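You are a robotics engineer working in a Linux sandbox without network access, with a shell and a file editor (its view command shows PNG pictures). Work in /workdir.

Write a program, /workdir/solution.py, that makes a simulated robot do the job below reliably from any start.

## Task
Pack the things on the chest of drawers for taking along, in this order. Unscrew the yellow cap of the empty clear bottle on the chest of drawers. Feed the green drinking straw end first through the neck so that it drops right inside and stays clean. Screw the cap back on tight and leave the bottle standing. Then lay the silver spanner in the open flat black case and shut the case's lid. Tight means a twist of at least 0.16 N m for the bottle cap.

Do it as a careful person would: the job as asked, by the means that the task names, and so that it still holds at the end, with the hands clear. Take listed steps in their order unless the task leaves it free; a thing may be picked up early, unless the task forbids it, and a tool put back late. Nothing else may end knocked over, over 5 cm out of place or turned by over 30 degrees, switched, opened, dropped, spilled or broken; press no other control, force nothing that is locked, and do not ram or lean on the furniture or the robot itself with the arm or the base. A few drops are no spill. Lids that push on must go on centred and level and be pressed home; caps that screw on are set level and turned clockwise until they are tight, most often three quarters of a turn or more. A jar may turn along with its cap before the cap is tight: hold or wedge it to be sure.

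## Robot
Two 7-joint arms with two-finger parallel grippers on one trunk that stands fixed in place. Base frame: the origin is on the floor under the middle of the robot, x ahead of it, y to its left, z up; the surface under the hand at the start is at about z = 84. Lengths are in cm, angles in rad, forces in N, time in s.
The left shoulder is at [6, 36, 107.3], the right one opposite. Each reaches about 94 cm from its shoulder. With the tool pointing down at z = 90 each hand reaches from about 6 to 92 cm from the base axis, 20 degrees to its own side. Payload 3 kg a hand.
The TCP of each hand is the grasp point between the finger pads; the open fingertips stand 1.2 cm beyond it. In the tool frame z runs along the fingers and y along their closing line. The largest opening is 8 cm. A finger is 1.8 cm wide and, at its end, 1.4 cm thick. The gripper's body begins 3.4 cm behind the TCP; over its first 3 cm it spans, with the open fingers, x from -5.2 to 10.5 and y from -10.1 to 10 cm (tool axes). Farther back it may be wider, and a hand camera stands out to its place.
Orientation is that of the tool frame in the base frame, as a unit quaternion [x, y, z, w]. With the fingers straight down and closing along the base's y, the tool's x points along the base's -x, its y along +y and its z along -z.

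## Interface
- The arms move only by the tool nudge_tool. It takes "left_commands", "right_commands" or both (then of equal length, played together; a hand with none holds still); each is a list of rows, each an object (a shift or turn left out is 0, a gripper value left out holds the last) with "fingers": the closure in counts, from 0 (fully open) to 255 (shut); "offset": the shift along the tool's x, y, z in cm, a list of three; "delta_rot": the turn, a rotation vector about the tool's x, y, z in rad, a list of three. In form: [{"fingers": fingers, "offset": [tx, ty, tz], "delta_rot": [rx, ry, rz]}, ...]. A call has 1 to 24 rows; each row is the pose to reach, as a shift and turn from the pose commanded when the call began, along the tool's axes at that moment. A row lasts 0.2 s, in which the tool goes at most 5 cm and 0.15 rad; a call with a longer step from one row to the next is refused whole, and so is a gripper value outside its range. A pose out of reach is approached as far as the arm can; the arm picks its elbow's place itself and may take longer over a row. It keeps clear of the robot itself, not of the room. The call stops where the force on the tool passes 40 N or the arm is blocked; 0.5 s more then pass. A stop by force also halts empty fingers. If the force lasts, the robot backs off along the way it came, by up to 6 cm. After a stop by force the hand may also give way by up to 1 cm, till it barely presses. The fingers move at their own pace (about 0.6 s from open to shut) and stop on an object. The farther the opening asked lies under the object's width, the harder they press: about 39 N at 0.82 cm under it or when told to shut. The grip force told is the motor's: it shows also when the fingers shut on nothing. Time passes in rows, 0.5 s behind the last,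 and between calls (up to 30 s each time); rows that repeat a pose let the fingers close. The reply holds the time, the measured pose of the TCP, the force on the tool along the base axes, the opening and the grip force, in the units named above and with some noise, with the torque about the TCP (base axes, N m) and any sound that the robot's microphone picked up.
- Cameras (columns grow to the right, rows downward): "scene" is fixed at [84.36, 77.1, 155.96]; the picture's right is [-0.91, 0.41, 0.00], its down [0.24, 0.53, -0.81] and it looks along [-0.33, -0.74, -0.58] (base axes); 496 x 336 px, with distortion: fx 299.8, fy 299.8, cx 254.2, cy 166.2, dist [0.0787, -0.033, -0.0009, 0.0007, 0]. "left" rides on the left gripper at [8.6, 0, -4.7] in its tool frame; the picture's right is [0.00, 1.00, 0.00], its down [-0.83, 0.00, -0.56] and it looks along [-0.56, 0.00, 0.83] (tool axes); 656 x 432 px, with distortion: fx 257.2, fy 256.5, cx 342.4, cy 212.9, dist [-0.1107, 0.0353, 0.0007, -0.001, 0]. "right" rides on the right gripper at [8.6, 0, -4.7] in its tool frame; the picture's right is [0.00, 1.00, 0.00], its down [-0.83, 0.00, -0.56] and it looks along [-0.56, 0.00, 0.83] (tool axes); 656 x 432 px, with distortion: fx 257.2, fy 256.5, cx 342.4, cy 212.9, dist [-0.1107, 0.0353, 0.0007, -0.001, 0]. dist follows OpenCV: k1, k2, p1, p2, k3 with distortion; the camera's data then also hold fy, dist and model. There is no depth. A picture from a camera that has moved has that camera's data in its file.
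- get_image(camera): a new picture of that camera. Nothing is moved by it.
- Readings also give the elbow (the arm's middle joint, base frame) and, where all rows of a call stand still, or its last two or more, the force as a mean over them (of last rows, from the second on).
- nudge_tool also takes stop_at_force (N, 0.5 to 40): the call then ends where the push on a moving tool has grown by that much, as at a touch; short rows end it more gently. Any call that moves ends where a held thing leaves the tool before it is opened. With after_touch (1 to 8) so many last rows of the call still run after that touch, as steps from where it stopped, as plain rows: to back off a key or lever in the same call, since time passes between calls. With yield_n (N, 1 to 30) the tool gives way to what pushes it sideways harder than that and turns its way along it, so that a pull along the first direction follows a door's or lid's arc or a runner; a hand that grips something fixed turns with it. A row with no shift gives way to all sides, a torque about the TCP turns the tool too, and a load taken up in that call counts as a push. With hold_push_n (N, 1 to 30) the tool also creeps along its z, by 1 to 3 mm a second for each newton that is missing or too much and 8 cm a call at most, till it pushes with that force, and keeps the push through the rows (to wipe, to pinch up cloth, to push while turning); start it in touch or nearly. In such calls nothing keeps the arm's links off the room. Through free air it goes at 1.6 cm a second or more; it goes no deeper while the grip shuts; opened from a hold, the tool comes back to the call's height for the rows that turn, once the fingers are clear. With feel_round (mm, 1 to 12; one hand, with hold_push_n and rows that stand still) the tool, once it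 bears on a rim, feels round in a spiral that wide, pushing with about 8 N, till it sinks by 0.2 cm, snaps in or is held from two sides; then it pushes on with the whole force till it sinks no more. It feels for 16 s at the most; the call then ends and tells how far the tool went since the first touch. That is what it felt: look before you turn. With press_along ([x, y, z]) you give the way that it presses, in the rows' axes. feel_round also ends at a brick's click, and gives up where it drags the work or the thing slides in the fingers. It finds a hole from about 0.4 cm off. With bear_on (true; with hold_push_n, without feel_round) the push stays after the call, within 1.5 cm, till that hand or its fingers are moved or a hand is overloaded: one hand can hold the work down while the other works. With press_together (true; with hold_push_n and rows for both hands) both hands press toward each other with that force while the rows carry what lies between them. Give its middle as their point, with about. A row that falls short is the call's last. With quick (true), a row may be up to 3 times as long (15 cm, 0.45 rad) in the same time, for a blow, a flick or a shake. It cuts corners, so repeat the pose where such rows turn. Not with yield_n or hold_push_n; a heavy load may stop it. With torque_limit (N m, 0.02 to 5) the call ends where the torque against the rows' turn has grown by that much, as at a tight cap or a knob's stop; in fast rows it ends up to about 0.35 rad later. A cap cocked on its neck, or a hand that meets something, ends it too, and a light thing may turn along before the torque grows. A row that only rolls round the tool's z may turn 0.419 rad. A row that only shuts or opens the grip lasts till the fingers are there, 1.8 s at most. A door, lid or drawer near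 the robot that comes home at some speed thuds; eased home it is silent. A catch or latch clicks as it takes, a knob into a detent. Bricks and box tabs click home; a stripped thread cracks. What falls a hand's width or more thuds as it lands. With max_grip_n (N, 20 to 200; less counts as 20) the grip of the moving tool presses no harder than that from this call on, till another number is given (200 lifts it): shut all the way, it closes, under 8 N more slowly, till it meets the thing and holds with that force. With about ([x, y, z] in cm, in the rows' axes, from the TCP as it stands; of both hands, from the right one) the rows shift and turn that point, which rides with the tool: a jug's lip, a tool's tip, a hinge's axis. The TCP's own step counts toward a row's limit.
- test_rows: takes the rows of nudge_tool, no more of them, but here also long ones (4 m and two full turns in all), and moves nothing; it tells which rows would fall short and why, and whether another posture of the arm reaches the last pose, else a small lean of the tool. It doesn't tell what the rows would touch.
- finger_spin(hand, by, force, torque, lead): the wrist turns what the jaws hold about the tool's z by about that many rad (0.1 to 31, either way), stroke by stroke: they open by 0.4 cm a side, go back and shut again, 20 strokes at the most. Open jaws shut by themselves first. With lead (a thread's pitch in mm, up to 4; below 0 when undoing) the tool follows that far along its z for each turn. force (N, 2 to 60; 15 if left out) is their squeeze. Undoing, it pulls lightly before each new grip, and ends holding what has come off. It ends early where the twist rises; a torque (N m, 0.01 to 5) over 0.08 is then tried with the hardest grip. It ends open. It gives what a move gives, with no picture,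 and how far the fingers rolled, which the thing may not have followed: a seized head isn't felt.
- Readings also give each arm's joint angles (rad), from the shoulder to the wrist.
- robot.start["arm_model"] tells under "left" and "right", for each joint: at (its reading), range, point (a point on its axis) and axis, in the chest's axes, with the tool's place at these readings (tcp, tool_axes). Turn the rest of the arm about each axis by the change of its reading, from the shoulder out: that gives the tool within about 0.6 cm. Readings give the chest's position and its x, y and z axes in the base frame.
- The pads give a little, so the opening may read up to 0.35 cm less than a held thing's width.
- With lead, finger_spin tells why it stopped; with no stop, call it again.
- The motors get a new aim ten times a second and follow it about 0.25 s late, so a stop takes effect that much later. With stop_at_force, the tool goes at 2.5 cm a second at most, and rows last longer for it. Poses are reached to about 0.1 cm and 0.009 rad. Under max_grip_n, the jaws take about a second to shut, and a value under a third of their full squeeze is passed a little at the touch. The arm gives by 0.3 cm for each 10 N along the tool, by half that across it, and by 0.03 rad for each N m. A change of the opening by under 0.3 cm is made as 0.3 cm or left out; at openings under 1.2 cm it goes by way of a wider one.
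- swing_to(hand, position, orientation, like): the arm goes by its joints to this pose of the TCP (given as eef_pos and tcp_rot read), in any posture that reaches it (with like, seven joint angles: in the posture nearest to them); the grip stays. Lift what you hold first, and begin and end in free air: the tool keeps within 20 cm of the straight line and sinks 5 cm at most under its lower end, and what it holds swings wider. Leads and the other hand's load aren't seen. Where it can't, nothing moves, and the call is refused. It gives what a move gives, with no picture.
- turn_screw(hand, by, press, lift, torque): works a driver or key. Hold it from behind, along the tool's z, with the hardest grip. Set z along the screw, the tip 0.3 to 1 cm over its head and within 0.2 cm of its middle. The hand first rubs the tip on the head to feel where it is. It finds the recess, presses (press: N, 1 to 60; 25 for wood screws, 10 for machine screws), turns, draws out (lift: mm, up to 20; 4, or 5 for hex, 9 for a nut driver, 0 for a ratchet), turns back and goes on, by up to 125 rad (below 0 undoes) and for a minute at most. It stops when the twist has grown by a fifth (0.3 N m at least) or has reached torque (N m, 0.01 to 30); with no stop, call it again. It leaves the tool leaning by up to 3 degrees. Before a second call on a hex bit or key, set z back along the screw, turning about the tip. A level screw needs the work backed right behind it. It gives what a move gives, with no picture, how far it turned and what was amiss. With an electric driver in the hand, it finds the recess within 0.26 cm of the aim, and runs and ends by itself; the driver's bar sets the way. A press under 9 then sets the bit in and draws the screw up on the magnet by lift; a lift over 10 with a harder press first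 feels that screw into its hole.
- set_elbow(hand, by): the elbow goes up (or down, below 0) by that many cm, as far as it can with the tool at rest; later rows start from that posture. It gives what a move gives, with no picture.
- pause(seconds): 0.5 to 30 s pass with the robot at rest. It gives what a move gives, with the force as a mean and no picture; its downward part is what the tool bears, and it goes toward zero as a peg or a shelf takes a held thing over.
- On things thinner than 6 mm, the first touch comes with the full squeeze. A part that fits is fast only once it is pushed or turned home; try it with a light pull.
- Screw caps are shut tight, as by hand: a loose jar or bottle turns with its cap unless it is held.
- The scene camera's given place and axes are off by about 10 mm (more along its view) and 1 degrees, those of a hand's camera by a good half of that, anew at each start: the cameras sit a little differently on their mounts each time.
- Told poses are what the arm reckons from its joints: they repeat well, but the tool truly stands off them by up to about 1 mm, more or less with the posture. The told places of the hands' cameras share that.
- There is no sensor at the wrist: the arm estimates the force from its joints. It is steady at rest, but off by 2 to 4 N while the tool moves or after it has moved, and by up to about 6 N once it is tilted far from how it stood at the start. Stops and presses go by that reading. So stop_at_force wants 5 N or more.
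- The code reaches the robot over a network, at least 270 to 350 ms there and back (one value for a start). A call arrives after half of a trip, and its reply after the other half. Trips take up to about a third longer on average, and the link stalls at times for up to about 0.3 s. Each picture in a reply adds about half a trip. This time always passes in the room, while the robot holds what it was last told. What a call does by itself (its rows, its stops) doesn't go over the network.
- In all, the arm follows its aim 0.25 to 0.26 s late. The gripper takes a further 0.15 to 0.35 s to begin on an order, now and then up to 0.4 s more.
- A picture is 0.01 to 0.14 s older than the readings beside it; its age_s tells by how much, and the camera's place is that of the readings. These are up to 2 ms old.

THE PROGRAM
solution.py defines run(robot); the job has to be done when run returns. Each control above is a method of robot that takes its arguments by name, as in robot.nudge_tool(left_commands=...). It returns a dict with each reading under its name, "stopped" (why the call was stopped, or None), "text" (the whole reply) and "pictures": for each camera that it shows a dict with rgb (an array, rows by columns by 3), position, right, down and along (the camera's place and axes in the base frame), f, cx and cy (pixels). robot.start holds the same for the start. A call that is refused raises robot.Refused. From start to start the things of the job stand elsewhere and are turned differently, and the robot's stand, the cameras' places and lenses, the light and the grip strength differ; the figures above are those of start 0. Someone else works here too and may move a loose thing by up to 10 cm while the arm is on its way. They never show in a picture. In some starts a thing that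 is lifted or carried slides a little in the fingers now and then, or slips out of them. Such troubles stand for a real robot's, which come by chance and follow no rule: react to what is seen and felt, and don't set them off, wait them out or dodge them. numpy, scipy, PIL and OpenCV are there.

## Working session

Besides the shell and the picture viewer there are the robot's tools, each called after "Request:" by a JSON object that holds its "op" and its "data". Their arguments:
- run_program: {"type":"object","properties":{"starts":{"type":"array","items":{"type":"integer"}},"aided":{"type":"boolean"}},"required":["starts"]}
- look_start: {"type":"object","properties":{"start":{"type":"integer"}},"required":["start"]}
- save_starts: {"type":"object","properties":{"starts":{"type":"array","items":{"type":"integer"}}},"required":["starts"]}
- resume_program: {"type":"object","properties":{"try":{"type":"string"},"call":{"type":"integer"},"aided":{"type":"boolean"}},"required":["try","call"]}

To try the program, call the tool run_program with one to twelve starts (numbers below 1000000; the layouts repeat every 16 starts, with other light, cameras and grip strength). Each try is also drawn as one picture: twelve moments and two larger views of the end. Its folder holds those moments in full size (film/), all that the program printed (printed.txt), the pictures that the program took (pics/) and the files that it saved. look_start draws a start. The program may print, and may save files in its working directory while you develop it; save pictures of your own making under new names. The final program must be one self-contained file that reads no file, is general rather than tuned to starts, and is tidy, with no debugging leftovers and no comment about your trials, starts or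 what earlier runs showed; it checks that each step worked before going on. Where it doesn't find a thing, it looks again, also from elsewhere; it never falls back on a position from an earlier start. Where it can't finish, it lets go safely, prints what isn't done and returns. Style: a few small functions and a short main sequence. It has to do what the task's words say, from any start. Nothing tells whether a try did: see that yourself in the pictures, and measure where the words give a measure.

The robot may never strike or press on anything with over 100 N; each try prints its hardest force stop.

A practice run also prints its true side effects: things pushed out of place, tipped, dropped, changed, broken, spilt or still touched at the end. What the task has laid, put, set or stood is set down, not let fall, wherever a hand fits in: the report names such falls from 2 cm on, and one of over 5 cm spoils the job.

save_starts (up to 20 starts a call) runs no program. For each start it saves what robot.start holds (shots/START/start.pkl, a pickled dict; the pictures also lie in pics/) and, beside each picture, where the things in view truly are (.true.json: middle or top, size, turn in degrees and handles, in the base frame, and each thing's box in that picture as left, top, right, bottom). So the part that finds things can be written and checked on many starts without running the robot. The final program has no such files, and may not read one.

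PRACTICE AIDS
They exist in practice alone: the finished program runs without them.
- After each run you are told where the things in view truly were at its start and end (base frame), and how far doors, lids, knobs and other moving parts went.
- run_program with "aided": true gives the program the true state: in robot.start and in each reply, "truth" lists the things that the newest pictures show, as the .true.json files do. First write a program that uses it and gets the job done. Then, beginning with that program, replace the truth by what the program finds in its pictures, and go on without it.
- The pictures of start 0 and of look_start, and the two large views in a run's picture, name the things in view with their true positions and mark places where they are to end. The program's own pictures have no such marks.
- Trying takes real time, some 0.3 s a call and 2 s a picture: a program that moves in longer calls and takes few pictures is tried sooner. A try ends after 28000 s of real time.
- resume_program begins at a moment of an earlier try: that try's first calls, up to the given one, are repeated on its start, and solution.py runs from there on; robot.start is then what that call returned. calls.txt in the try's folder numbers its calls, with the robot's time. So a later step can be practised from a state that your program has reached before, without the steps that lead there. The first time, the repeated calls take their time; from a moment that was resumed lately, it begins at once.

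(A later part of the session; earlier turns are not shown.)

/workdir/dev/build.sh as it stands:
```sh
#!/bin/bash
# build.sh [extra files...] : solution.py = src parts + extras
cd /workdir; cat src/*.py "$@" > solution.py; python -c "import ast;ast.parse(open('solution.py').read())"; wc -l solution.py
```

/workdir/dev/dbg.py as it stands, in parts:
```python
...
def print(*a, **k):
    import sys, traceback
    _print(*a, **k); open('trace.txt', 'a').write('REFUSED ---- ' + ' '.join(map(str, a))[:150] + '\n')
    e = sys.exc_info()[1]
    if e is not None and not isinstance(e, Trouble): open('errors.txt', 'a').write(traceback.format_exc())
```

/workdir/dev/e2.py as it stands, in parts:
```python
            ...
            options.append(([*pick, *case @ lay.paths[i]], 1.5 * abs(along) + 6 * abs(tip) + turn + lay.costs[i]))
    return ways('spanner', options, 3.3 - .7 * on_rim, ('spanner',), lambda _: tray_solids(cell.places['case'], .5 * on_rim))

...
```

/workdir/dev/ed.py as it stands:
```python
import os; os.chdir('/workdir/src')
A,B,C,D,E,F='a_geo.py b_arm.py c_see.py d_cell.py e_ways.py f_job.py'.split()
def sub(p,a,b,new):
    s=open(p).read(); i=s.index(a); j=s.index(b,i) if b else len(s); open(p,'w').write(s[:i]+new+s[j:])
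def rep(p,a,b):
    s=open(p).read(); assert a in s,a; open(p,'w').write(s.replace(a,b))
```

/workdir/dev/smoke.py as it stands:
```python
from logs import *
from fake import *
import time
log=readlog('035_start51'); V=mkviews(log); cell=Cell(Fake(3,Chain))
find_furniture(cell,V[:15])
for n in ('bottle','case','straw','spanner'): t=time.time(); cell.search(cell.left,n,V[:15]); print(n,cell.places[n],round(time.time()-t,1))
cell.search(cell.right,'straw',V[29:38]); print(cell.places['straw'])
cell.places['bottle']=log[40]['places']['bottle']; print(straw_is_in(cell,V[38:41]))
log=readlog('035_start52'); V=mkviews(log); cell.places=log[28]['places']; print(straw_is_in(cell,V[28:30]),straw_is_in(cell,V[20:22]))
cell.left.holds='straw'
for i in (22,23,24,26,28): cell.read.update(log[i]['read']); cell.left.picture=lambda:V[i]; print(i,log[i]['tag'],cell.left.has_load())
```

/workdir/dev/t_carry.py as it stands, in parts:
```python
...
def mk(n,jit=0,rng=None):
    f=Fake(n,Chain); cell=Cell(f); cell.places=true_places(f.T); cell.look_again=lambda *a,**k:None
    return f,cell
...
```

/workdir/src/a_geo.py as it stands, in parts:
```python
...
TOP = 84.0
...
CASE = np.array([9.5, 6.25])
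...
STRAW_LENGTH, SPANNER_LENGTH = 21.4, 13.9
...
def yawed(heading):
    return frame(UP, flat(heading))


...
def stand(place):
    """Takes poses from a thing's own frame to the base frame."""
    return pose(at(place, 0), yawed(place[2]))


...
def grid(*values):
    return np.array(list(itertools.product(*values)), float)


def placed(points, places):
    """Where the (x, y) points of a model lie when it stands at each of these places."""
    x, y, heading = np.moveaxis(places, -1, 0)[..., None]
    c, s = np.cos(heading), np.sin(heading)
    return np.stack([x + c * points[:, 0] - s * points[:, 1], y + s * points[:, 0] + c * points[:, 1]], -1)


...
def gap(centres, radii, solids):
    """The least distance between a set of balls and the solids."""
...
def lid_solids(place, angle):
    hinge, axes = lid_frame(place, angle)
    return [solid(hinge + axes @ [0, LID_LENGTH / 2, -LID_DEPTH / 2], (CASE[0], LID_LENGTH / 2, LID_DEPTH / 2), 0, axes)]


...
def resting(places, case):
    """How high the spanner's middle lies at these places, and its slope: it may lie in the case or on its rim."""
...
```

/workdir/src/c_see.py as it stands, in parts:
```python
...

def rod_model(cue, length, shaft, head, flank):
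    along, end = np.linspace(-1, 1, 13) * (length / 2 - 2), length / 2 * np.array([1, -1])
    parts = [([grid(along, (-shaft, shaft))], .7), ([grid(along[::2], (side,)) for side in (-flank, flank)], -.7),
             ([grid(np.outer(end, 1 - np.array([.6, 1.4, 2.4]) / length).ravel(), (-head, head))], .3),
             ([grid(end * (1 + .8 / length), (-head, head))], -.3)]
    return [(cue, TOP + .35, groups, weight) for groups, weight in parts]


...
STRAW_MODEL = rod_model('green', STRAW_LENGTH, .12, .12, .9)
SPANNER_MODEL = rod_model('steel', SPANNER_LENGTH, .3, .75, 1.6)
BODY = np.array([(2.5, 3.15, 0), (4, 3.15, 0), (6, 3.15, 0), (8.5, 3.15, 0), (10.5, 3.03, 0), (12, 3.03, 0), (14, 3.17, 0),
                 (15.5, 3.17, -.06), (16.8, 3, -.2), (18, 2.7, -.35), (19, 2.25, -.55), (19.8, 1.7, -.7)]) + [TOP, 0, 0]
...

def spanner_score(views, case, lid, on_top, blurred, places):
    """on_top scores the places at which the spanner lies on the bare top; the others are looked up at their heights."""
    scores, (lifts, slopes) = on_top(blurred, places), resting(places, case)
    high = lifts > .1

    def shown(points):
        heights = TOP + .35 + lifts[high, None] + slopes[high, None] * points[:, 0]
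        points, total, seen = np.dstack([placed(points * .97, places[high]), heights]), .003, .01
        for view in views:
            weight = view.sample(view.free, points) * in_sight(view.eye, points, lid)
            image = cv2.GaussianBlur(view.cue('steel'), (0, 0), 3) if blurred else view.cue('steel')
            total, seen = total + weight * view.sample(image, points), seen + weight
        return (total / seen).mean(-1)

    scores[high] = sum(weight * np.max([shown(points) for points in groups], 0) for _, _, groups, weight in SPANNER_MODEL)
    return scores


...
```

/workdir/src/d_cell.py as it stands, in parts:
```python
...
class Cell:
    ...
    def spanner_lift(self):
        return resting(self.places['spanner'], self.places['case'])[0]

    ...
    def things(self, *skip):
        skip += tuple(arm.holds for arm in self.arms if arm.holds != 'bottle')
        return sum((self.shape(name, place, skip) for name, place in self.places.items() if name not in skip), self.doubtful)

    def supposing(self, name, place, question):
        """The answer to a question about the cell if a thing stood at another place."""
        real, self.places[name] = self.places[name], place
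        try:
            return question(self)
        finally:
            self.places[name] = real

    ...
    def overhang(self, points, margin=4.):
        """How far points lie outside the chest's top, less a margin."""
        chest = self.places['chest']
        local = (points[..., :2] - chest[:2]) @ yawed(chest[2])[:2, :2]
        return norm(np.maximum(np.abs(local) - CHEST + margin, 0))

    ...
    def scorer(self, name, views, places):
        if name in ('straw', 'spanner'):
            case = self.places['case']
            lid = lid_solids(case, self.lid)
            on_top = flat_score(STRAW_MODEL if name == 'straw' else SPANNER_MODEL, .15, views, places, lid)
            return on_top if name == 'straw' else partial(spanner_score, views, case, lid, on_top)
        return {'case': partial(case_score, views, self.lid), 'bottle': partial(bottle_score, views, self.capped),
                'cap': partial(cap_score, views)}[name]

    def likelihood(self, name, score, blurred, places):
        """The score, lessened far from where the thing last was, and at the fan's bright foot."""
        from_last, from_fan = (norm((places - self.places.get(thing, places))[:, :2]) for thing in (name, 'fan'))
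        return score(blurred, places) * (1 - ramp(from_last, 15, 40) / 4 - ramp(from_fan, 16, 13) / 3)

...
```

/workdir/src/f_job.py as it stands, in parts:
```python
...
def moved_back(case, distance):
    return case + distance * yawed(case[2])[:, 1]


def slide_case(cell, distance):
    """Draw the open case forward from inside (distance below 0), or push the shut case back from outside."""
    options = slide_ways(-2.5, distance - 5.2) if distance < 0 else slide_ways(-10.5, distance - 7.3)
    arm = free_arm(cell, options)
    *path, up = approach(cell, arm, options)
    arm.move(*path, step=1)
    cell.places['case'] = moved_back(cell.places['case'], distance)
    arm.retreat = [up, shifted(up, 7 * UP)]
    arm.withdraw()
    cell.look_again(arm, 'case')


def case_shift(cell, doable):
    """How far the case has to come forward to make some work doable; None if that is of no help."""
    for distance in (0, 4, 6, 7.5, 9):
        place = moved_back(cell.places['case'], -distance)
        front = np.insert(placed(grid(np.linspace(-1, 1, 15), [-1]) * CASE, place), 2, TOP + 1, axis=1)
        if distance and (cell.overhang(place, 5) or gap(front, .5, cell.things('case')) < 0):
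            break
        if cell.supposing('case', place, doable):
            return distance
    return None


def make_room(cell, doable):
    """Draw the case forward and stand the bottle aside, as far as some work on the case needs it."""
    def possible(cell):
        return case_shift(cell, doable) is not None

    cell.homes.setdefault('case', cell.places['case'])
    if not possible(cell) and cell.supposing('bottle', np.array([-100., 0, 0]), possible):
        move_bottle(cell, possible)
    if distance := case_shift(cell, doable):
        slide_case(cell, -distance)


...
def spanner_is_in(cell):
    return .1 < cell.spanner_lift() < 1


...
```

```bash
cd /workdir/dev && cat > e7.py <<'E'
from ed import *
rep(C, "def rod_model(cue, length, shaft, head, flank):", "def rod_model(cue, length, shaft, head, flank, height=.35):")
rep(C, "return [(cue, TOP + .35, groups, weight)", "return [(cue, TOP + height, groups, weight)")
rep(C, "BODY = np.array(", "ON_EDGE_MODEL = rod_model('steel', SPANNER_LENGTH, .1, .15, 1.4, 1.05)\nBODY = np.array(")
rep(C, '''def spanner_score(views, case, lid, on_top, blurred, places):
    """on_top scores the places at which the spanner lies on the bare top; the others are looked up at their heights."""
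    scores, (lifts, slopes) = on_top(blurred, places), resting(places, case)
''', '''def spanner_score(views, case, lid, lying, on_edge, blurred, places):
    """lying and on_edge score the spanner on the bare top; in or on the case it is looked up at its height."""
    scores, (lifts, slopes) = np.maximum(lying(blurred, places), .88 * on_edge(blurred, places)), resting(places, case)
''')
sub(D, "        if name in ('straw', 'spanner'):\n            case =", "    def likelihood", '''        if name not in ('straw', 'spanner'):
            return {'case': partial(case_score, views, self.lid), 'bottle': partial(bottle_score, views, self.capped),
                    'cap': partial(cap_score, views)}[name]
        lid = lid_solids(self.places['case'], self.lid)
        level = partial(flat_score, fine=.15, views=views, places=places, screens=lid)
        if name == 'straw':
            return level(STRAW_MODEL)
        return partial(spanner_score, views, self.places['case'], lid, level(SPANNER_MODEL), level(ON_EDGE_MODEL))

''')
rep(E, "3.3 - .7 * on_rim", "2.3")
sub(F, "def case_shift", "def make_room", '''def case_can_slide(cell, distance):
    case, leading = cell.places['case'], [(-CASE[1], 1)] if distance < 0 else [(7, 1), (10.5, 8), (13, 14)]
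    swept = [(x * CASE[0], y + share * distance, TOP + z, 1) for y, z in leading
             for x, share in grid(np.linspace(-1, 1, 15), np.linspace(.2, 1, 7))]
    return not cell.overhang(moved_back(case, distance), 5) and gap(swept @ stand(case)[:3].T, .5, cell.things('case')) > 0


def case_shift(cell, doable):
    """How far the case has to slide back (forward, below 0) to make some work doable; None if that is of no help."""
    for distance in (0, -4, -6, -7.5, -9, 3):
        if (not distance or case_can_slide(cell, distance)) and cell.supposing('case', moved_back(cell.places['case'], distance), doable):
            return distance
    return None


''')
rep(F, "slide_case(cell, -distance)", "slide_case(cell, distance)")
rep(F, '"""Draw the case forward and stand', '"""Slide the case and stand')
rep(F, "or push the shut case back from outside", "or push the case back from outside")
E
python e7.py && ./build.sh dev/dbg.py && python smoke.py | head -4 && cat > t_mc2.py <<'E'
from t_carry import *
import logs
rng=np.random.default_rng(int(sys.argv[1])); tot=[]
for n in range(int(sys.argv[1])%2,16,2):
    out=[]
    for rep in range(4):
        f,cell=mk(n); del cell.places['straw']; c,s=cell.places['case'],cell.places['spanner'].copy(); s[2]-=np.pi*round((s[2]-c[2])/np.pi)
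        while True:
            p=s+(c-s)*rng.uniform(.1,1)+rng.normal(size=3)*[3,3,.4]; cell.places['spanner']=p
            pts=np.insert(placed(grid(np.linspace(-6,6,7),[0]),p),2,TOP+cell.spanner_lift(),axis=1); loc=(pts[:,:2]-c[:2])@yawed(c[2])[:2,:2]
            if not spanner_is_in(cell) and gap(pts,.5,cell.things('spanner','chest','case'))>0 and not ((np.abs(loc[:,0])<10)&(np.abs(loc[:,1]-6.5)<1.5)).any(): break
        d=case_shift(cell,spanner_plan); b=d is None and cell.supposing('bottle',np.array([-100.,0,0]),lambda c:case_shift(c,spanner_plan)) is not None
        out.append(f"{'R'*int(cell.spanner_lift()>1)}{'bottle' if b else d}"+(f' {loc[3].round()} {np.degrees(p[2]-c[2])%180:.0f}' if d is None and not b else ''))
    print(n,' | '.join(out),flush=True)
E
python t_mc2.py 0 > t0.txt & python t_mc2.py 1; wait; cat t0.txt
```

```text
1671 solution.py
bottle [58.62 11.53  0.  ] 2.4
case [67.91 -9.47  0.62] 6.3
straw [77.56 20.93  0.79] 1.6
spanner [44.4  -3.89  1.03] 7.1
1 R0 | R0 | R0 | 0
3 R3 | 0 | R3 | -4
5 None [ 1. 10.] 11 | None [ 1. 18.] 20 | bottle | R3
7 0 | 0 | 0 | 0
9 R0 | R0 | R0 | RNone [ 3. -7.] 11
11 None [ 1. 12.] 180 | None [-6.  8.] 10 | None [ 1. 18.] 176 | None [ 4. 17.] 174
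13 R0 | 0 | 0 | None [ 1. -7.] 2
15 R0 | R3 | 0 | R3
0 R0 | R0 | 3 | R0
2 0 | R0 | R0 | 0
4 R0 | R0 | bottle | R0
6 0 | 0 | -4 | 0
8 R0 | R0 | R0 | -6
10 0 | R0 | R0 | RNone [-3.  3.] 1
12 R3 | R0 | R0 | R-4
14 R0 | 0 | R0 | R0
```

Request:
{"op": "run_program", "data": {"starts": [88,89,90,91,92,93,94,95,96,97,98,102], "aided": false}}

```text
start 88: the program ran to its end; ended at 408 s after 177 calls; force stops 0; side effects: none; picture: runs/049_start88/film.png
truly, at the start (base frame, cm): empty bottle middle [85.2, -3.5, 95.2], turned 158.0 degrees; drinking straw middle [77.6, 21.0, 84.3], turned 135.0 degrees; spare bottle top [85.2, -3.5, 84.4], turned 158.0 degrees; spanner middle [57.1, 4.9, 84.3], turned -87.0 degrees; tool case top [65.7, -16.2, 84.4], turned -24.0 degrees; tool case lid middle [69.9, -6.8, 92.8], turned to 115.0 degrees (shut 0.0, open 115.0); bottle cap middle [85.2, -3.5, 106.0], turned 158.0 degrees
truly, at the end (base frame, cm): empty bottle middle [85.1, -3.4, 95.2], turned 157.0 degrees; drinking straw middle [85.4, -3.8, 95.1], turned 155.0 degrees; spare bottle top [85.1, -3.4, 84.4], turned 157.0 degrees; tool case lid middle [65.4, -16.7, 88.6], turned to -0.0 degrees (shut 0.0, open 115.0); tool case middle [65.5, -16.6, 85.7], turned -24.0 degrees; bottle cap middle [85.1, -3.4, 106.0], turned -23.0 degrees; desk fan plug middle [98.8, -5.5, 104.0], turned -135.0 degrees
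truly, parts that move: tool case lid turns from 0 (shut) to 115 (open) degrees: 115 at the start, -0 to 115 on the way, -0 at the end; desk fan vanes turns from 0 (shut) to 180 (open) degrees: 0 at the start, 0 to 0 on the way, 0 at the end; top chest drawer slides from 0 (shut) to 343 (open) mm: 0 at the start, 0 to 0 on the way, 0 at the end; desk fan speed dial turns from 0 (shut) to 120 (open) degrees: 0 at the start, 0 to 0 on the way, 0 at the end; second chest drawer slides from 0 (shut) to 343 (open) mm: 0 at the start, 0 to 0 on the way, 0 at the end
Done.

start 89: the program ran to its end; ended at 424 s after 207 calls; force stops 0; side effects: none; picture: runs/049_start89/film.png
truly, at the start (base frame, cm): empty bottle middle [74.0, -1.5, 95.2], turned -146.0 degrees; drinking straw middle [77.6, 21.0, 84.3], turned 135.0 degrees; spare bottle top [74.0, -1.5, 84.4], turned -146.0 degrees; spanner middle [56.8, -9.6, 84.3], turned -129.0 degrees; tool case top [67.0, -17.5, 84.4], turned -140.0 degrees; tool case lid middle [73.7, -25.4, 92.8], turned to 115.0 degrees (shut 0.0, open 115.0); bottle cap middle [74.0, -1.5, 106.0], turned -146.0 degrees
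truly, at the end (base frame, cm): empty bottle middle [74.7, -1.7, 95.2], turned -143.0 degrees; drinking straw middle [74.7, -1.4, 95.1], turned 138.0 degrees; spare bottle top [74.7, -1.7, 84.4], turned -143.0 degrees; spanner middle [65.9, -16.0, 84.7], turned -139.0 degrees; tool case top [67.0, -17.1, 84.4], turned -137.0 degrees; tool case lid middle [67.0, -17.1, 88.6], turned to -0.0 degrees (shut 0.0, open 115.0); tool case middle [67.0, -17.1, 85.7], turned -137.0 degrees; bottle cap middle [74.7, -1.7, 106.0], turned 19.0 degrees; desk fan plug middle [98.8, -5.5, 104.0], turned -135.0 degrees; top chest drawer middle [73.9, 11.0, 71.4], slid to 0.0 (shut 0.0, open 34.3); desk fan cord middle [101.4, 0.9, 87.8]
truly, parts that move: tool case lid turns from 0 (shut) to 115 (open) degrees: 115 at the start, -0 to 115 on the way, -0 at the end; desk fan vanes turns from 0 (shut) to 180 (open) degrees: 0 at the start, 0 to 0 on the way, 0 at the end; top chest drawer slides from 0 (shut) to 343 (open) mm: 0 at the start, 0 to 0 on the way, 0 at the end; desk fan speed dial turns from 0 (shut) to 120 (open) degrees: 0 at the start, 0 to 0 on the way, 0 at the end; second chest drawer slides from 0 (shut) to 343 (open) mm: 0 at the start, 0 to 0 on the way, 0 at the end
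lower_lid: no hand can get at the case
Done.

start 90: the program ran to its end; ended at 399 s after 175 calls; force stops 0; side effects: none; picture: runs/049_start90/film.png
truly, at the start (base frame, cm): empty bottle middle [63.6, 7.8, 95.2], turned -29.0 degrees; drinking straw middle [81.1, 17.5, 84.3], turned 135.0 degrees; spare bottle top [63.6, 7.8, 84.4], turned -29.0 degrees; spanner middle [75.4, -3.1, 84.3], turned -35.0 degrees; tool case top [69.7, -19.0, 84.4], turned -85.0 degrees; tool case lid middle [80.0, -18.2, 92.8], turned to 115.0 degrees (shut 0.0, open 115.0); bottle cap middle [63.6, 7.8, 106.0], turned -29.0 degrees
truly, at the end (base frame, cm): empty bottle middle [63.8, 7.7, 95.2], turned -33.0 degrees; drinking straw middle [63.7, 8.1, 95.1], turned 151.0 degrees; spare bottle top [63.8, 7.7, 84.4], turned -33.0 degrees; tool case lid middle [69.6, -19.0, 88.6], turned to -0.0 degrees (shut 0.0, open 115.0); tool case middle [69.7, -19.0, 85.7], turned -85.0 degrees; bottle cap middle [63.8, 7.7, 106.0], turned 137.0 degrees; desk fan plug middle [102.3, -9.0, 104.0], turned -135.0 degrees; top chest drawer middle [77.4, 7.4, 71.4], slid to 0.0 (shut 0.0, open 34.3)
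truly, parts that move: tool case lid turns from 0 (shut) to 115 (open) degrees: 115 at the start, -0 to 115 on the way, -0 at the end; desk fan vanes turns from 0 (shut) to 180 (open) degrees: 0 at the start, 0 to 0 on the way, 0 at the end; top chest drawer slides from 0 (shut) to 343 (open) mm: 0 at the start, 0 to 0 on the way, 0 at the end; desk fan speed dial turns from 0 (shut) to 120 (open) degrees: 0 at the start, 0 to 0 on the way, 0 at the end; second chest drawer slides from 0 (shut) to 343 (open) mm: 0 at the start, 0 to 0 on the way, 0 at the end
Done.

start 91: the program ran to its end; ended at 388 s after 182 calls; force stops 0; side effects: none; picture: runs/049_start91/film.png
truly, at the start (base frame, cm): empty bottle middle [63.2, 9.5, 95.2], turned 119.0 degrees; drinking straw middle [77.6, 21.0, 84.3], turned 135.0 degrees; spare bottle top [63.2, 9.5, 84.4], turned 119.0 degrees; spanner middle [46.0, -6.4, 84.3], turned 61.0 degrees; tool case top [71.9, -13.6, 84.4], turned 91.0 degrees; tool case lid middle [61.6, -13.8, 92.8], turned to 115.0 degrees (shut 0.0, open 115.0); bottle cap middle [63.2, 9.5, 106.0], turned 119.0 degrees
truly, at the end (base frame, cm): empty bottle middle [63.2, 9.5, 95.2], turned 112.0 degrees; drinking straw middle [63.3, 9.7, 95.1], turned 119.0 degrees; spare bottle top [63.2, 9.5, 84.4], turned 112.0 degrees; spanner middle [72.3, -13.7, 84.7], turned 89.0 degrees; tool case top [72.0, -13.7, 84.4], turned 91.0 degrees; tool case lid middle [72.1, -13.7, 88.6], turned to -0.0 degrees (shut 0.0, open 115.0); tool case middle [72.0, -13.7, 85.7], turned 91.0 degrees; desk fan plug middle [98.8, -5.5, 104.0], turned -135.0 degrees; bottle cap middle [63.2, 9.5, 106.0], turned 66.0 degrees; desk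 fan cord middle [101.4, 0.9, 87.8]; top chest drawer middle [73.9, 11.0, 71.4], slid to 0.0 (shut 0.0, open 34.3); desk fan middle [98.7, 20.2, 103.9], turned -125.0 degrees; desk fan vanes middle [95.3, 22.6, 110.5], turned to 0.0 degrees (shut 0.0, open 180.0); desk fan speed dial middle [92.9, 24.2, 88.7], turned to 0.0 degrees (shut 0.0, open 120.0)
truly, parts that move: tool case lid turns from 0 (shut) to 115 (open) degrees: 115 at the start, -0 to 115 on the way, -0 at the end; desk fan vanes turns from 0 (shut) to 180 (open) degrees: 0 at the start, 0 to 0 on the way, 0 at the end; top chest drawer slides from 0 (shut) to 343 (open) mm: 0 at the start, 0 to 0 on the way, 0 at the end; desk fan speed dial turns from 0 (shut) to 120 (open) degrees: 0 at the start, 0 to 0 on the way, 0 at the end; second chest drawer slides from 0 (shut) to 343 (open) mm: 0 at the start, 0 to 0 on the way, 0 at the end
Done.

start 92: the program ran to its end; ended at 394 s after 180 calls; force stops 0; side effects: none; picture: runs/049_start92/film.png
truly, at the start (base frame, cm): empty bottle middle [73.4, -1.7, 95.2], turned -28.0 degrees; drinking straw middle [81.1, 17.5, 84.3], turned 135.0 degrees; spare bottle top [73.4, -1.7, 84.4], turned -28.0 degrees; spanner middle [55.4, -6.2, 84.3], turned 14.0 degrees; tool case top [65.8, -14.8, 84.4], turned -135.0 degrees; tool case lid middle [73.1, -22.2, 92.8], turned to 115.0 degrees (shut 0.0, open 115.0); bottle cap middle [73.4, -1.7, 106.0], turned -28.0 degrees
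truly, at the end (base frame, cm): empty bottle middle [73.5, -1.6, 95.2], turned -33.0 degrees; drinking straw middle [73.5, -1.6, 95.1], turned 141.0 degrees; spare bottle top [73.5, -1.6, 84.4], turned -33.0 degrees; spanner middle [64.5, -13.7, 84.7], turned 46.0 degrees; tool case top [65.8, -14.9, 84.4], turned -135.0 degrees; tool case lid middle [65.7, -14.8, 88.6], turned to -0.0 degrees (shut 0.0, open 115.0); bottle cap middle [73.5, -1.6, 106.0], turned 165.0 degrees; tool case middle [65.8, -14.9, 85.7], turned -135.0 degrees; top chest drawer middle [77.4, 7.4, 71.4], slid to 0.0 (shut 0.0, open 34.3); desk fan plug middle [102.3, -9.0, 104.0], turned -135.0 degrees
truly, parts that move: tool case lid turns from 0 (shut) to 115 (open) degrees: 115 at the start, -0 to 115 on the way, -0 at the end; desk fan vanes turns from 0 (shut) to 180 (open) degrees: 0 at the start, 0 to 0 on the way, 0 at the end; top chest drawer slides from 0 (shut) to 343 (open) mm: 0 at the start, 0 to 0 on the way, 0 at the end; desk fan speed dial turns from 0 (shut) to 120 (open) degrees: 0 at the start, 0 to 0 on the way, 0 at the end; second chest drawer slides from 0 (shut) to 343 (open) mm: 0 at the start, 0 to 0 on the way, 0 at the end
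Done.

start 93: the program ran to its end; ended at 398 s after 184 calls; force stops 0; side effects: none; picture: runs/049_start93/film.png
truly, at the start (base frame, cm): empty bottle middle [82.0, -7.1, 95.2], turned -55.0 degrees; drinking straw middle [81.1, 17.5, 84.3], turned 135.0 degrees; spare bottle top [82.0, -7.1, 84.4], turned -55.0 degrees; spanner middle [65.3, -3.9, 84.3], turned -74.0 degrees; tool case top [63.3, -25.5, 84.4], turned 155.0 degrees; tool case lid middle [59.0, -34.9, 92.8], turned to 115.0 degrees (shut 0.0, open 115.0); bottle cap middle [82.0, -7.1, 106.0], turned -55.0 degrees
truly, at the end (base frame, cm): empty bottle middle [82.0, -6.9, 95.2], turned -55.0 degrees; drinking straw middle [81.7, -6.7, 95.1], turned 130.0 degrees; spare bottle top [82.0, -6.9, 84.4], turned -55.0 degrees; tool case top [63.4, -25.5, 84.4], turned 155.0 degrees; tool case lid middle [63.4, -25.4, 88.6], turned to -0.0 degrees (shut 0.0, open 115.0); tool case middle [63.4, -25.5, 85.7], turned 155.0 degrees; bottle cap middle [82.0, -6.9, 106.0], turned -33.0 degrees; desk fan plug middle [102.3, -9.0, 104.0], turned -135.0 degrees
truly, parts that move: tool case lid turns from 0 (shut) to 115 (open) degrees: 115 at the start, -0 to 115 on the way, -0 at the end; desk fan vanes turns from 0 (shut) to 180 (open) degrees: 0 at the start, 0 to 0 on the way, 0 at the end; top chest drawer slides from 0 (shut) to 343 (open) mm: 0 at the start, 0 to 0 on the way, 0 at the end; desk fan speed dial turns from 0 (shut) to 120 (open) degrees: 0 at the start, 0 to 0 on the way, 0 at the end
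Done.

start 94: the program ran to its end; ended at 418 s after 188 calls; force stops 0; side effects: none; picture: runs/049_start94/film.png
truly, at the start (base frame, cm): empty bottle middle [81.1, 12.0, 95.2], turned -22.0 degrees; drinking straw middle [77.6, 28.1, 84.3], turned 135.0 degrees; spare bottle top [81.1, 12.0, 84.4], turned -22.0 degrees; spanner middle [59.9, 16.3, 84.3], turned -88.0 degrees; tool case top [68.9, -4.0, 84.4], turned 166.0 degrees; tool case lid middle [66.4, -14.0, 92.8], turned to 115.0 degrees (shut 0.0, open 115.0)
truly, at the end (base frame, cm): empty bottle middle [81.2, 12.0, 95.2], turned -21.0 degrees; drinking straw middle [81.0, 12.2, 95.1], turned 131.0 degrees; spare bottle top [81.2, 12.0, 84.4], turned -21.0 degrees; tool case top [68.9, -4.0, 84.4], turned 166.0 degrees; tool case lid middle [68.9, -3.9, 88.6], turned to -0.0 degrees (shut 0.0, open 115.0); bottle cap middle [81.2, 12.0, 106.0], turned -22.0 degrees; tool case middle [68.9, -4.0, 85.7], turned 166.0 degrees; desk fan plug middle [98.8, 1.6, 104.0], turned -135.0 degrees; desk fan cord middle [101.4, 7.9, 87.8]; top chest drawer middle [73.9, 18.0, 71.4], slid to 0.0 (shut 0.0, open 34.3); desk fan vanes middle [95.3, 29.7, 110.5], turned to 0.0 degrees (shut 0.0, open 180.0); desk fan middle [98.7, 27.3, 103.9], turned -125.0 degrees; desk fan speed dial middle [92.9, 31.3, 88.7], turned to 0.0 degrees (shut 0.0, open 120.0)
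truly, parts that move: tool case lid turns from 0 (shut) to 115 (open) degrees: 115 at the start, -0 to 115 on the way, -0 at the end; desk fan vanes turns from 0 (shut) to 180 (open) degrees: 0 at the start, 0 to 0 on the way, 0 at the end; top chest drawer slides from 0 (shut) to 343 (open) mm: 0 at the start, 0 to 0 on the way, 0 at the end; desk fan speed dial turns from 0 (shut) to 120 (open) degrees: 0 at the start, 0 to 0 on the way, 0 at the end; second chest drawer slides from 0 (shut) to 343 (open) mm: 0 at the start, 0 to 0 on the way, 0 at the end
Done.

start 95: the program ran to its end; ended at 413 s after 179 calls; force stops 0; side effects: none; picture: runs/049_start95/film.png
truly, at the start (base frame, cm): empty bottle middle [70.4, 9.8, 95.2], turned 35.0 degrees; drinking straw middle [74.0, 24.5, 84.3], turned 135.0 degrees; spare bottle top [70.4, 9.8, 84.4], turned 35.0 degrees; spanner middle [43.6, 4.7, 84.3], turned -104.0 degrees; tool case top [57.1, -15.1, 84.4], turned 122.0 degrees; tool case lid middle [48.4, -20.6, 92.8], turned to 115.0 degrees (shut 0.0, open 115.0); bottle cap middle [70.4, 9.8, 106.0], turned 35.0 degrees
truly, at the end (base frame, cm): empty bottle middle [70.6, 9.8, 95.2], turned 36.0 degrees; drinking straw middle [70.9, 9.4, 95.1], turned -150.0 degrees; spare bottle top [70.6, 9.8, 84.4], turned 36.0 degrees; spanner middle [58.8, -14.5, 84.7], turned -57.0 degrees; tool case top [57.1, -15.1, 84.4], turned 122.0 degrees; tool case lid middle [57.2, -15.1, 88.6], turned to -0.0 degrees (shut 0.0, open 115.0); tool case middle [57.1, -15.1, 85.7], turned 122.0 degrees; bottle cap middle [70.6, 9.8, 106.0], turned -164.0 degrees; desk fan plug middle [95.3, -1.9, 104.0], turned -135.0 degrees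; top chest drawer middle [70.3, 14.5, 71.4], slid to 0.0 (shut 0.0, open 34.3); desk fan cord middle [97.8, 4.4, 87.8]
truly, parts that move: tool case lid turns from 0 (shut) to 115 (open) degrees: 115 at the start, -0 to 115 on the way, -0 at the end; desk fan vanes turns from 0 (shut) to 180 (open) degrees: 0 at the start, 0 to 0 on the way, 0 at the end; top chest drawer slides from 0 (shut) to 343 (open) mm: 0 at the start, 0 to 0 on the way, 0 at the end; desk fan speed dial turns from 0 (shut) to 120 (open) degrees: 0 at the start, 0 to 0 on the way, 0 at the end; second chest drawer slides from 0 (shut) to 343 (open) mm: 0 at the start, 0 to 0 on the way, 0 at the end
Done.

start 96: the program ran to its end; ended at 638 s after 276 calls; force stops 0; side effects: none; picture: runs/049_start96/film.png
truly, at the start (base frame, cm): empty bottle middle [65.0, 5.4, 95.2], turned 145.0 degrees; drinking straw middle [74.0, 24.5, 84.3], turned 135.0 degrees; spare bottle top [65.0, 5.4, 84.4], turned 145.0 degrees; spanner middle [58.5, 18.2, 84.3], turned 62.0 degrees; tool case top [56.5, -10.4, 84.4], turned -119.0 degrees; tool case lid middle [65.6, -15.4, 92.8], turned to 115.0 degrees (shut 0.0, open 115.0); bottle cap middle [65.0, 5.4, 106.0], turned 145.0 degrees; desk fan vanes middle [91.7, 26.1, 110.5], turned to 0.0 degrees (shut 0.0, open 180.0)
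truly, at the end (base frame, cm): empty bottle middle [64.5, 8.0, 95.2], turned 140.0 degrees; drinking straw middle [64.1, 7.5, 95.1], turned 169.0 degrees; spare bottle top [64.5, 8.0, 84.4], turned 140.0 degrees; spanner middle [58.5, 18.2, 84.3], turned 62.0 degrees; tool case top [56.5, -10.4, 84.4], turned -119.0 degrees; tool case lid middle [65.6, -15.4, 92.8], turned to 115.0 degrees (shut 0.0, open 115.0); bottle cap middle [68.2, 2.8, 85.6], turned -112.0 degrees; tool case middle [56.5, -10.4, 85.7], turned -119.0 degrees; desk fan vanes middle [91.7, 26.1, 110.5], turned to 0.0 degrees (shut 0.0, open 180.0); top chest drawer middle [70.3, 14.5, 71.4], slid to 0.0 (shut 0.0, open 34.3); desk fan speed dial middle [89.4, 27.8, 88.7], turned to 0.0 degrees (shut 0.0, open 120.0); desk fan middle [95.2, 23.8, 103.9], turned -125.0 degrees; desk fan plug middle [95.3, -1.9, 104.0], turned -135.0 degrees
truly, parts that move: tool case lid turns from 0 (shut) to 115 (open) degrees: 115 at the start, 115 to 115 on the way, 115 at the end; desk fan vanes turns from 0 (shut) to 180 (open) degrees: 0 at the start, 0 to 0 on the way, 0 at the end; top chest drawer slides from 0 (shut) to 343 (open) mm: 0 at the start, 0 to 0 on the way, 0 at the end; desk fan speed dial turns from 0 (shut) to 120 (open) degrees: 0 at the start, 0 to 0 on the way, 0 at the end; second chest drawer slides from 0 (shut) to 343 (open) mm: 0 at the start, 0 to 0 on the way, 0 at the end
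screw_cap_on: the cap has not come off (the grip shut on nothing)
screw_cap_on: the cap is not to be seen
screw_cap_on: the cap is not to be seen
screw_cap_on: the cap is not to be seen
screw_cap_on: the cap is not to be seen
screw_cap_on: the cap is not to be seen
screw_cap_on: the cap is not to be seen
screw_cap_on: the cap is not to be seen
Not done: screw_cap_on, put_bottle_back, lay_spanner, lower_lid, latch_lid, put_case_back, put_bottle_back

start 97: the program ran to its end; ended at 570 s after 283 calls; force stops 0; side effects: tool case was pushed out of place; picture: runs/049_start97/film.png
truly, at the start (base frame, cm): empty bottle middle [83.2, -7.7, 95.2], turned -27.0 degrees; drinking straw middle [77.6, 21.0, 84.3], turned 135.0 degrees; spare bottle top [83.2, -7.7, 84.4], turned -27.0 degrees; spanner middle [41.7, -4.8, 84.3], turned -120.0 degrees; tool case top [58.3, -17.0, 84.4], turned -40.0 degrees; tool case lid middle [65.0, -9.1, 92.8], turned to 115.0 degrees (shut 0.0, open 115.0)
truly, at the end (base frame, cm): empty bottle middle [83.0, -8.0, 95.2], turned -31.0 degrees; drinking straw middle [82.9, -7.7, 95.1], turned 123.0 degrees; spare bottle top [83.0, -8.0, 84.4], turned -31.0 degrees; spanner middle [61.2, -14.2, 84.7], turned 145.0 degrees; tool case top [62.4, -12.9, 84.4], turned -38.0 degrees; tool case lid middle [62.3, -12.9, 88.6], turned to -0.0 degrees (shut 0.0, open 115.0); tool case middle [62.4, -12.9, 85.7], turned -38.0 degrees; bottle cap middle [83.0, -8.0, 106.0], turned -1.0 degrees; desk fan plug middle [98.8, -5.5, 104.0], turned -135.0 degrees; top chest drawer middle [73.9, 11.0, 71.4], slid to 0.0 (shut 0.0, open 34.3)
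truly, parts that move: tool case lid turns from 0 (shut) to 115 (open) degrees: 115 at the start, -0 to 115 on the way, -0 at the end; desk fan vanes turns from 0 (shut) to 180 (open) degrees: 0 at the start, 0 to 0 on the way, 0 at the end; top chest drawer slides from 0 (shut) to 343 (open) mm: 0 at the start, 0 to 0 on the way, 0 at the end; desk fan speed dial turns from 0 (shut) to 120 (open) degrees: 0 at the start, 0 to 0 on the way, 0 at the end; second chest drawer slides from 0 (shut) to 343 (open) mm: 0 at the start, 0 to 0 on the way, 0 at the end
lay_spanner: the spanner has moved
lay_spanner: stopped in row 6 (right hand): the held thing left the tool; the commanded pose is now the measured one
lay_spanner: stopped in row 4 (right hand): the held thing left the tool; the commanded pose is now the measured one
lay_spanner: no hand can get at the spanner
lay_spanner: stopped in row 5 (right hand): the held thing left the tool; the commanded pose is now the measured one
Done.

start 98: the program ran to its end; ended at 371 s after 165 calls; force stops 0; side effects: none; picture: runs/049_start98/film.png
truly, at the start (base frame, cm): empty bottle middle [74.8, -8.8, 95.2], turned 48.0 degrees; drinking straw middle [81.1, 17.5, 84.3], turned 135.0 degrees; spare bottle top [74.8, -8.8, 84.4], turned 48.0 degrees; spanner middle [56.7, -1.0, 84.3], turned 127.0 degrees; tool case top [62.8, -23.9, 84.4], turned 147.0 degrees; tool case lid middle [57.2, -32.6, 92.8], turned to 115.0 degrees (shut 0.0, open 115.0); bottle cap middle [74.8, -8.8, 106.0], turned 48.0 degrees
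truly, at the end (base frame, cm): empty bottle middle [74.8, -8.8, 95.2], turned 47.0 degrees; drinking straw middle [74.6, -8.6, 95.1], turned 172.0 degrees; spare bottle top [74.8, -8.8, 84.4], turned 47.0 degrees; tool case top [63.2, -23.5, 84.4], turned 147.0 degrees; tool case lid middle [63.3, -23.4, 88.6], turned to -0.0 degrees (shut 0.0, open 115.0); bottle cap middle [74.8, -8.8, 106.0], turned -117.0 degrees; tool case middle [63.2, -23.5, 85.7], turned 147.0 degrees; desk fan plug middle [102.3, -9.0, 104.0], turned -135.0 degrees; top chest drawer middle [77.4, 7.4, 71.4], slid to 0.0 (shut 0.0, open 34.3)
truly, parts that move: tool case lid turns from 0 (shut) to 115 (open) degrees: 115 at the start, -0 to 115 on the way, -0 at the end; desk fan vanes turns from 0 (shut) to 180 (open) degrees: 0 at the start, 0 to 0 on the way, 0 at the end; top chest drawer slides from 0 (shut) to 343 (open) mm: 0 at the start, 0 to 0 on the way, 0 at the end; desk fan speed dial turns from 0 (shut) to 120 (open) degrees: 0 at the start, 0 to 0 on the way, 0 at the end; second chest drawer slides from 0 (shut) to 343 (open) mm: 0 at the start, 0 to 0 on the way, 0 at the end
lay_spanner: stopped in row 6 (right hand): the held thing left the tool; the commanded pose is now the measured one
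Done.

start 102: the program ran to its end; ended at 403 s after 186 calls; force stops 0; side effects: none; picture: runs/049_start102/film.png
truly, at the start (base frame, cm): empty bottle middle [63.6, 16.3, 95.2], turned 95.0 degrees; drinking straw middle [77.6, 21.0, 84.3], turned 135.0 degrees; spare bottle top [63.6, 16.3, 84.4], turned 95.0 degrees; spanner middle [55.2, 1.3, 84.3], turned 65.0 degrees; tool case top [64.9, -19.9, 84.4], turned 73.0 degrees; tool case lid middle [55.0, -16.9, 92.8], turned to 115.0 degrees (shut 0.0, open 115.0); bottle cap middle [63.6, 16.3, 106.0], turned 95.0 degrees
truly, at the end (base frame, cm): empty bottle middle [63.7, 16.2, 95.2], turned 90.0 degrees; drinking straw middle [63.6, 16.2, 95.1], turned 157.0 degrees; spare bottle top [63.7, 16.2, 84.4], turned 90.0 degrees; tool case top [65.1, -20.0, 84.4], turned 73.0 degrees; tool case lid middle [65.2, -20.0, 88.6], turned to -0.0 degrees (shut 0.0, open 115.0); tool case middle [65.1, -20.0, 85.7], turned 73.0 degrees; desk fan plug middle [98.8, -5.5, 104.0], turned -135.0 degrees; bottle cap middle [63.7, 16.2, 106.0], turned -74.0 degrees; desk fan cord middle [101.4, 0.9, 87.8]
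truly, parts that move: tool case lid turns from 0 (shut) to 115 (open) degrees: 115 at the start, -0 to 115 on the way, -0 at the end; desk fan vanes turns from 0 (shut) to 180 (open) degrees: 0 at the start, 0 to 0 on the way, 0 at the end; top chest drawer slides from 0 (shut) to 343 (open) mm: 0 at the start, 0 to 0 on the way, 0 at the end; desk fan speed dial turns from 0 (shut) to 120 (open) degrees: 0 at the start, 0 to 0 on the way, 0 at the end; second chest drawer slides from 0 (shut) to 343 (open) mm: 0 at the start, 0 to 0 on the way, 0 at the end
Done.
```

```bash
cd /workdir; ls; ls runs | tail -15; cat dev/tr.sh; wc -l src/*.py; wc -l runs/049_start96/*.txt runs/049_start97/*.txt
```

```text
dev
pics
runs
shots
solution.py
src
start0
048_start25
048_start30
048_start31
049_start102
049_start88
049_start89
049_start90
049_start91
049_start92
049_start93
049_start94
049_start95
049_start96
049_start97
049_start98
#!/bin/bash
# tr.sh RUN from to : compact trace
awk -v a=$2 -v b=$3 '$1=="REFUSED"{if(p)print substr($0,1,90);next} {p=($1>=a&&$1<=b)} p' /workdir/runs/$1/trace.txt | sed -e 's/<attempt//; s/<attemp\b//; s/, the commanded.*//; s/; the commanded pose.*//' -e "s/{'camera': '[a-z]*'} //; s/'//g; s/stopped in row/row/; s/the force on the tool changed by as much as was asked/FORCE/; s/, /,/g" | sed -E "s/(move|swing|picture|grip|lift|travel)<(picture<|travel<|lift<)?/\1</; s/\{max_grip_n: 200\} //" | cut -c1-${4:-190}
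  269 src/a_geo.py
  220 src/b_arm.py
  266 src/c_see.py
  191 src/d_cell.py
  176 src/e_ways.py
  512 src/f_job.py
 1634 total
  275 runs/049_start96/calls.txt
    9 runs/049_start96/printed.txt
  285 runs/049_start96/trace.txt
  281 runs/049_start97/calls.txt
    6 runs/049_start97/printed.txt
  289 runs/049_start97/trace.txt
 1145 total
```

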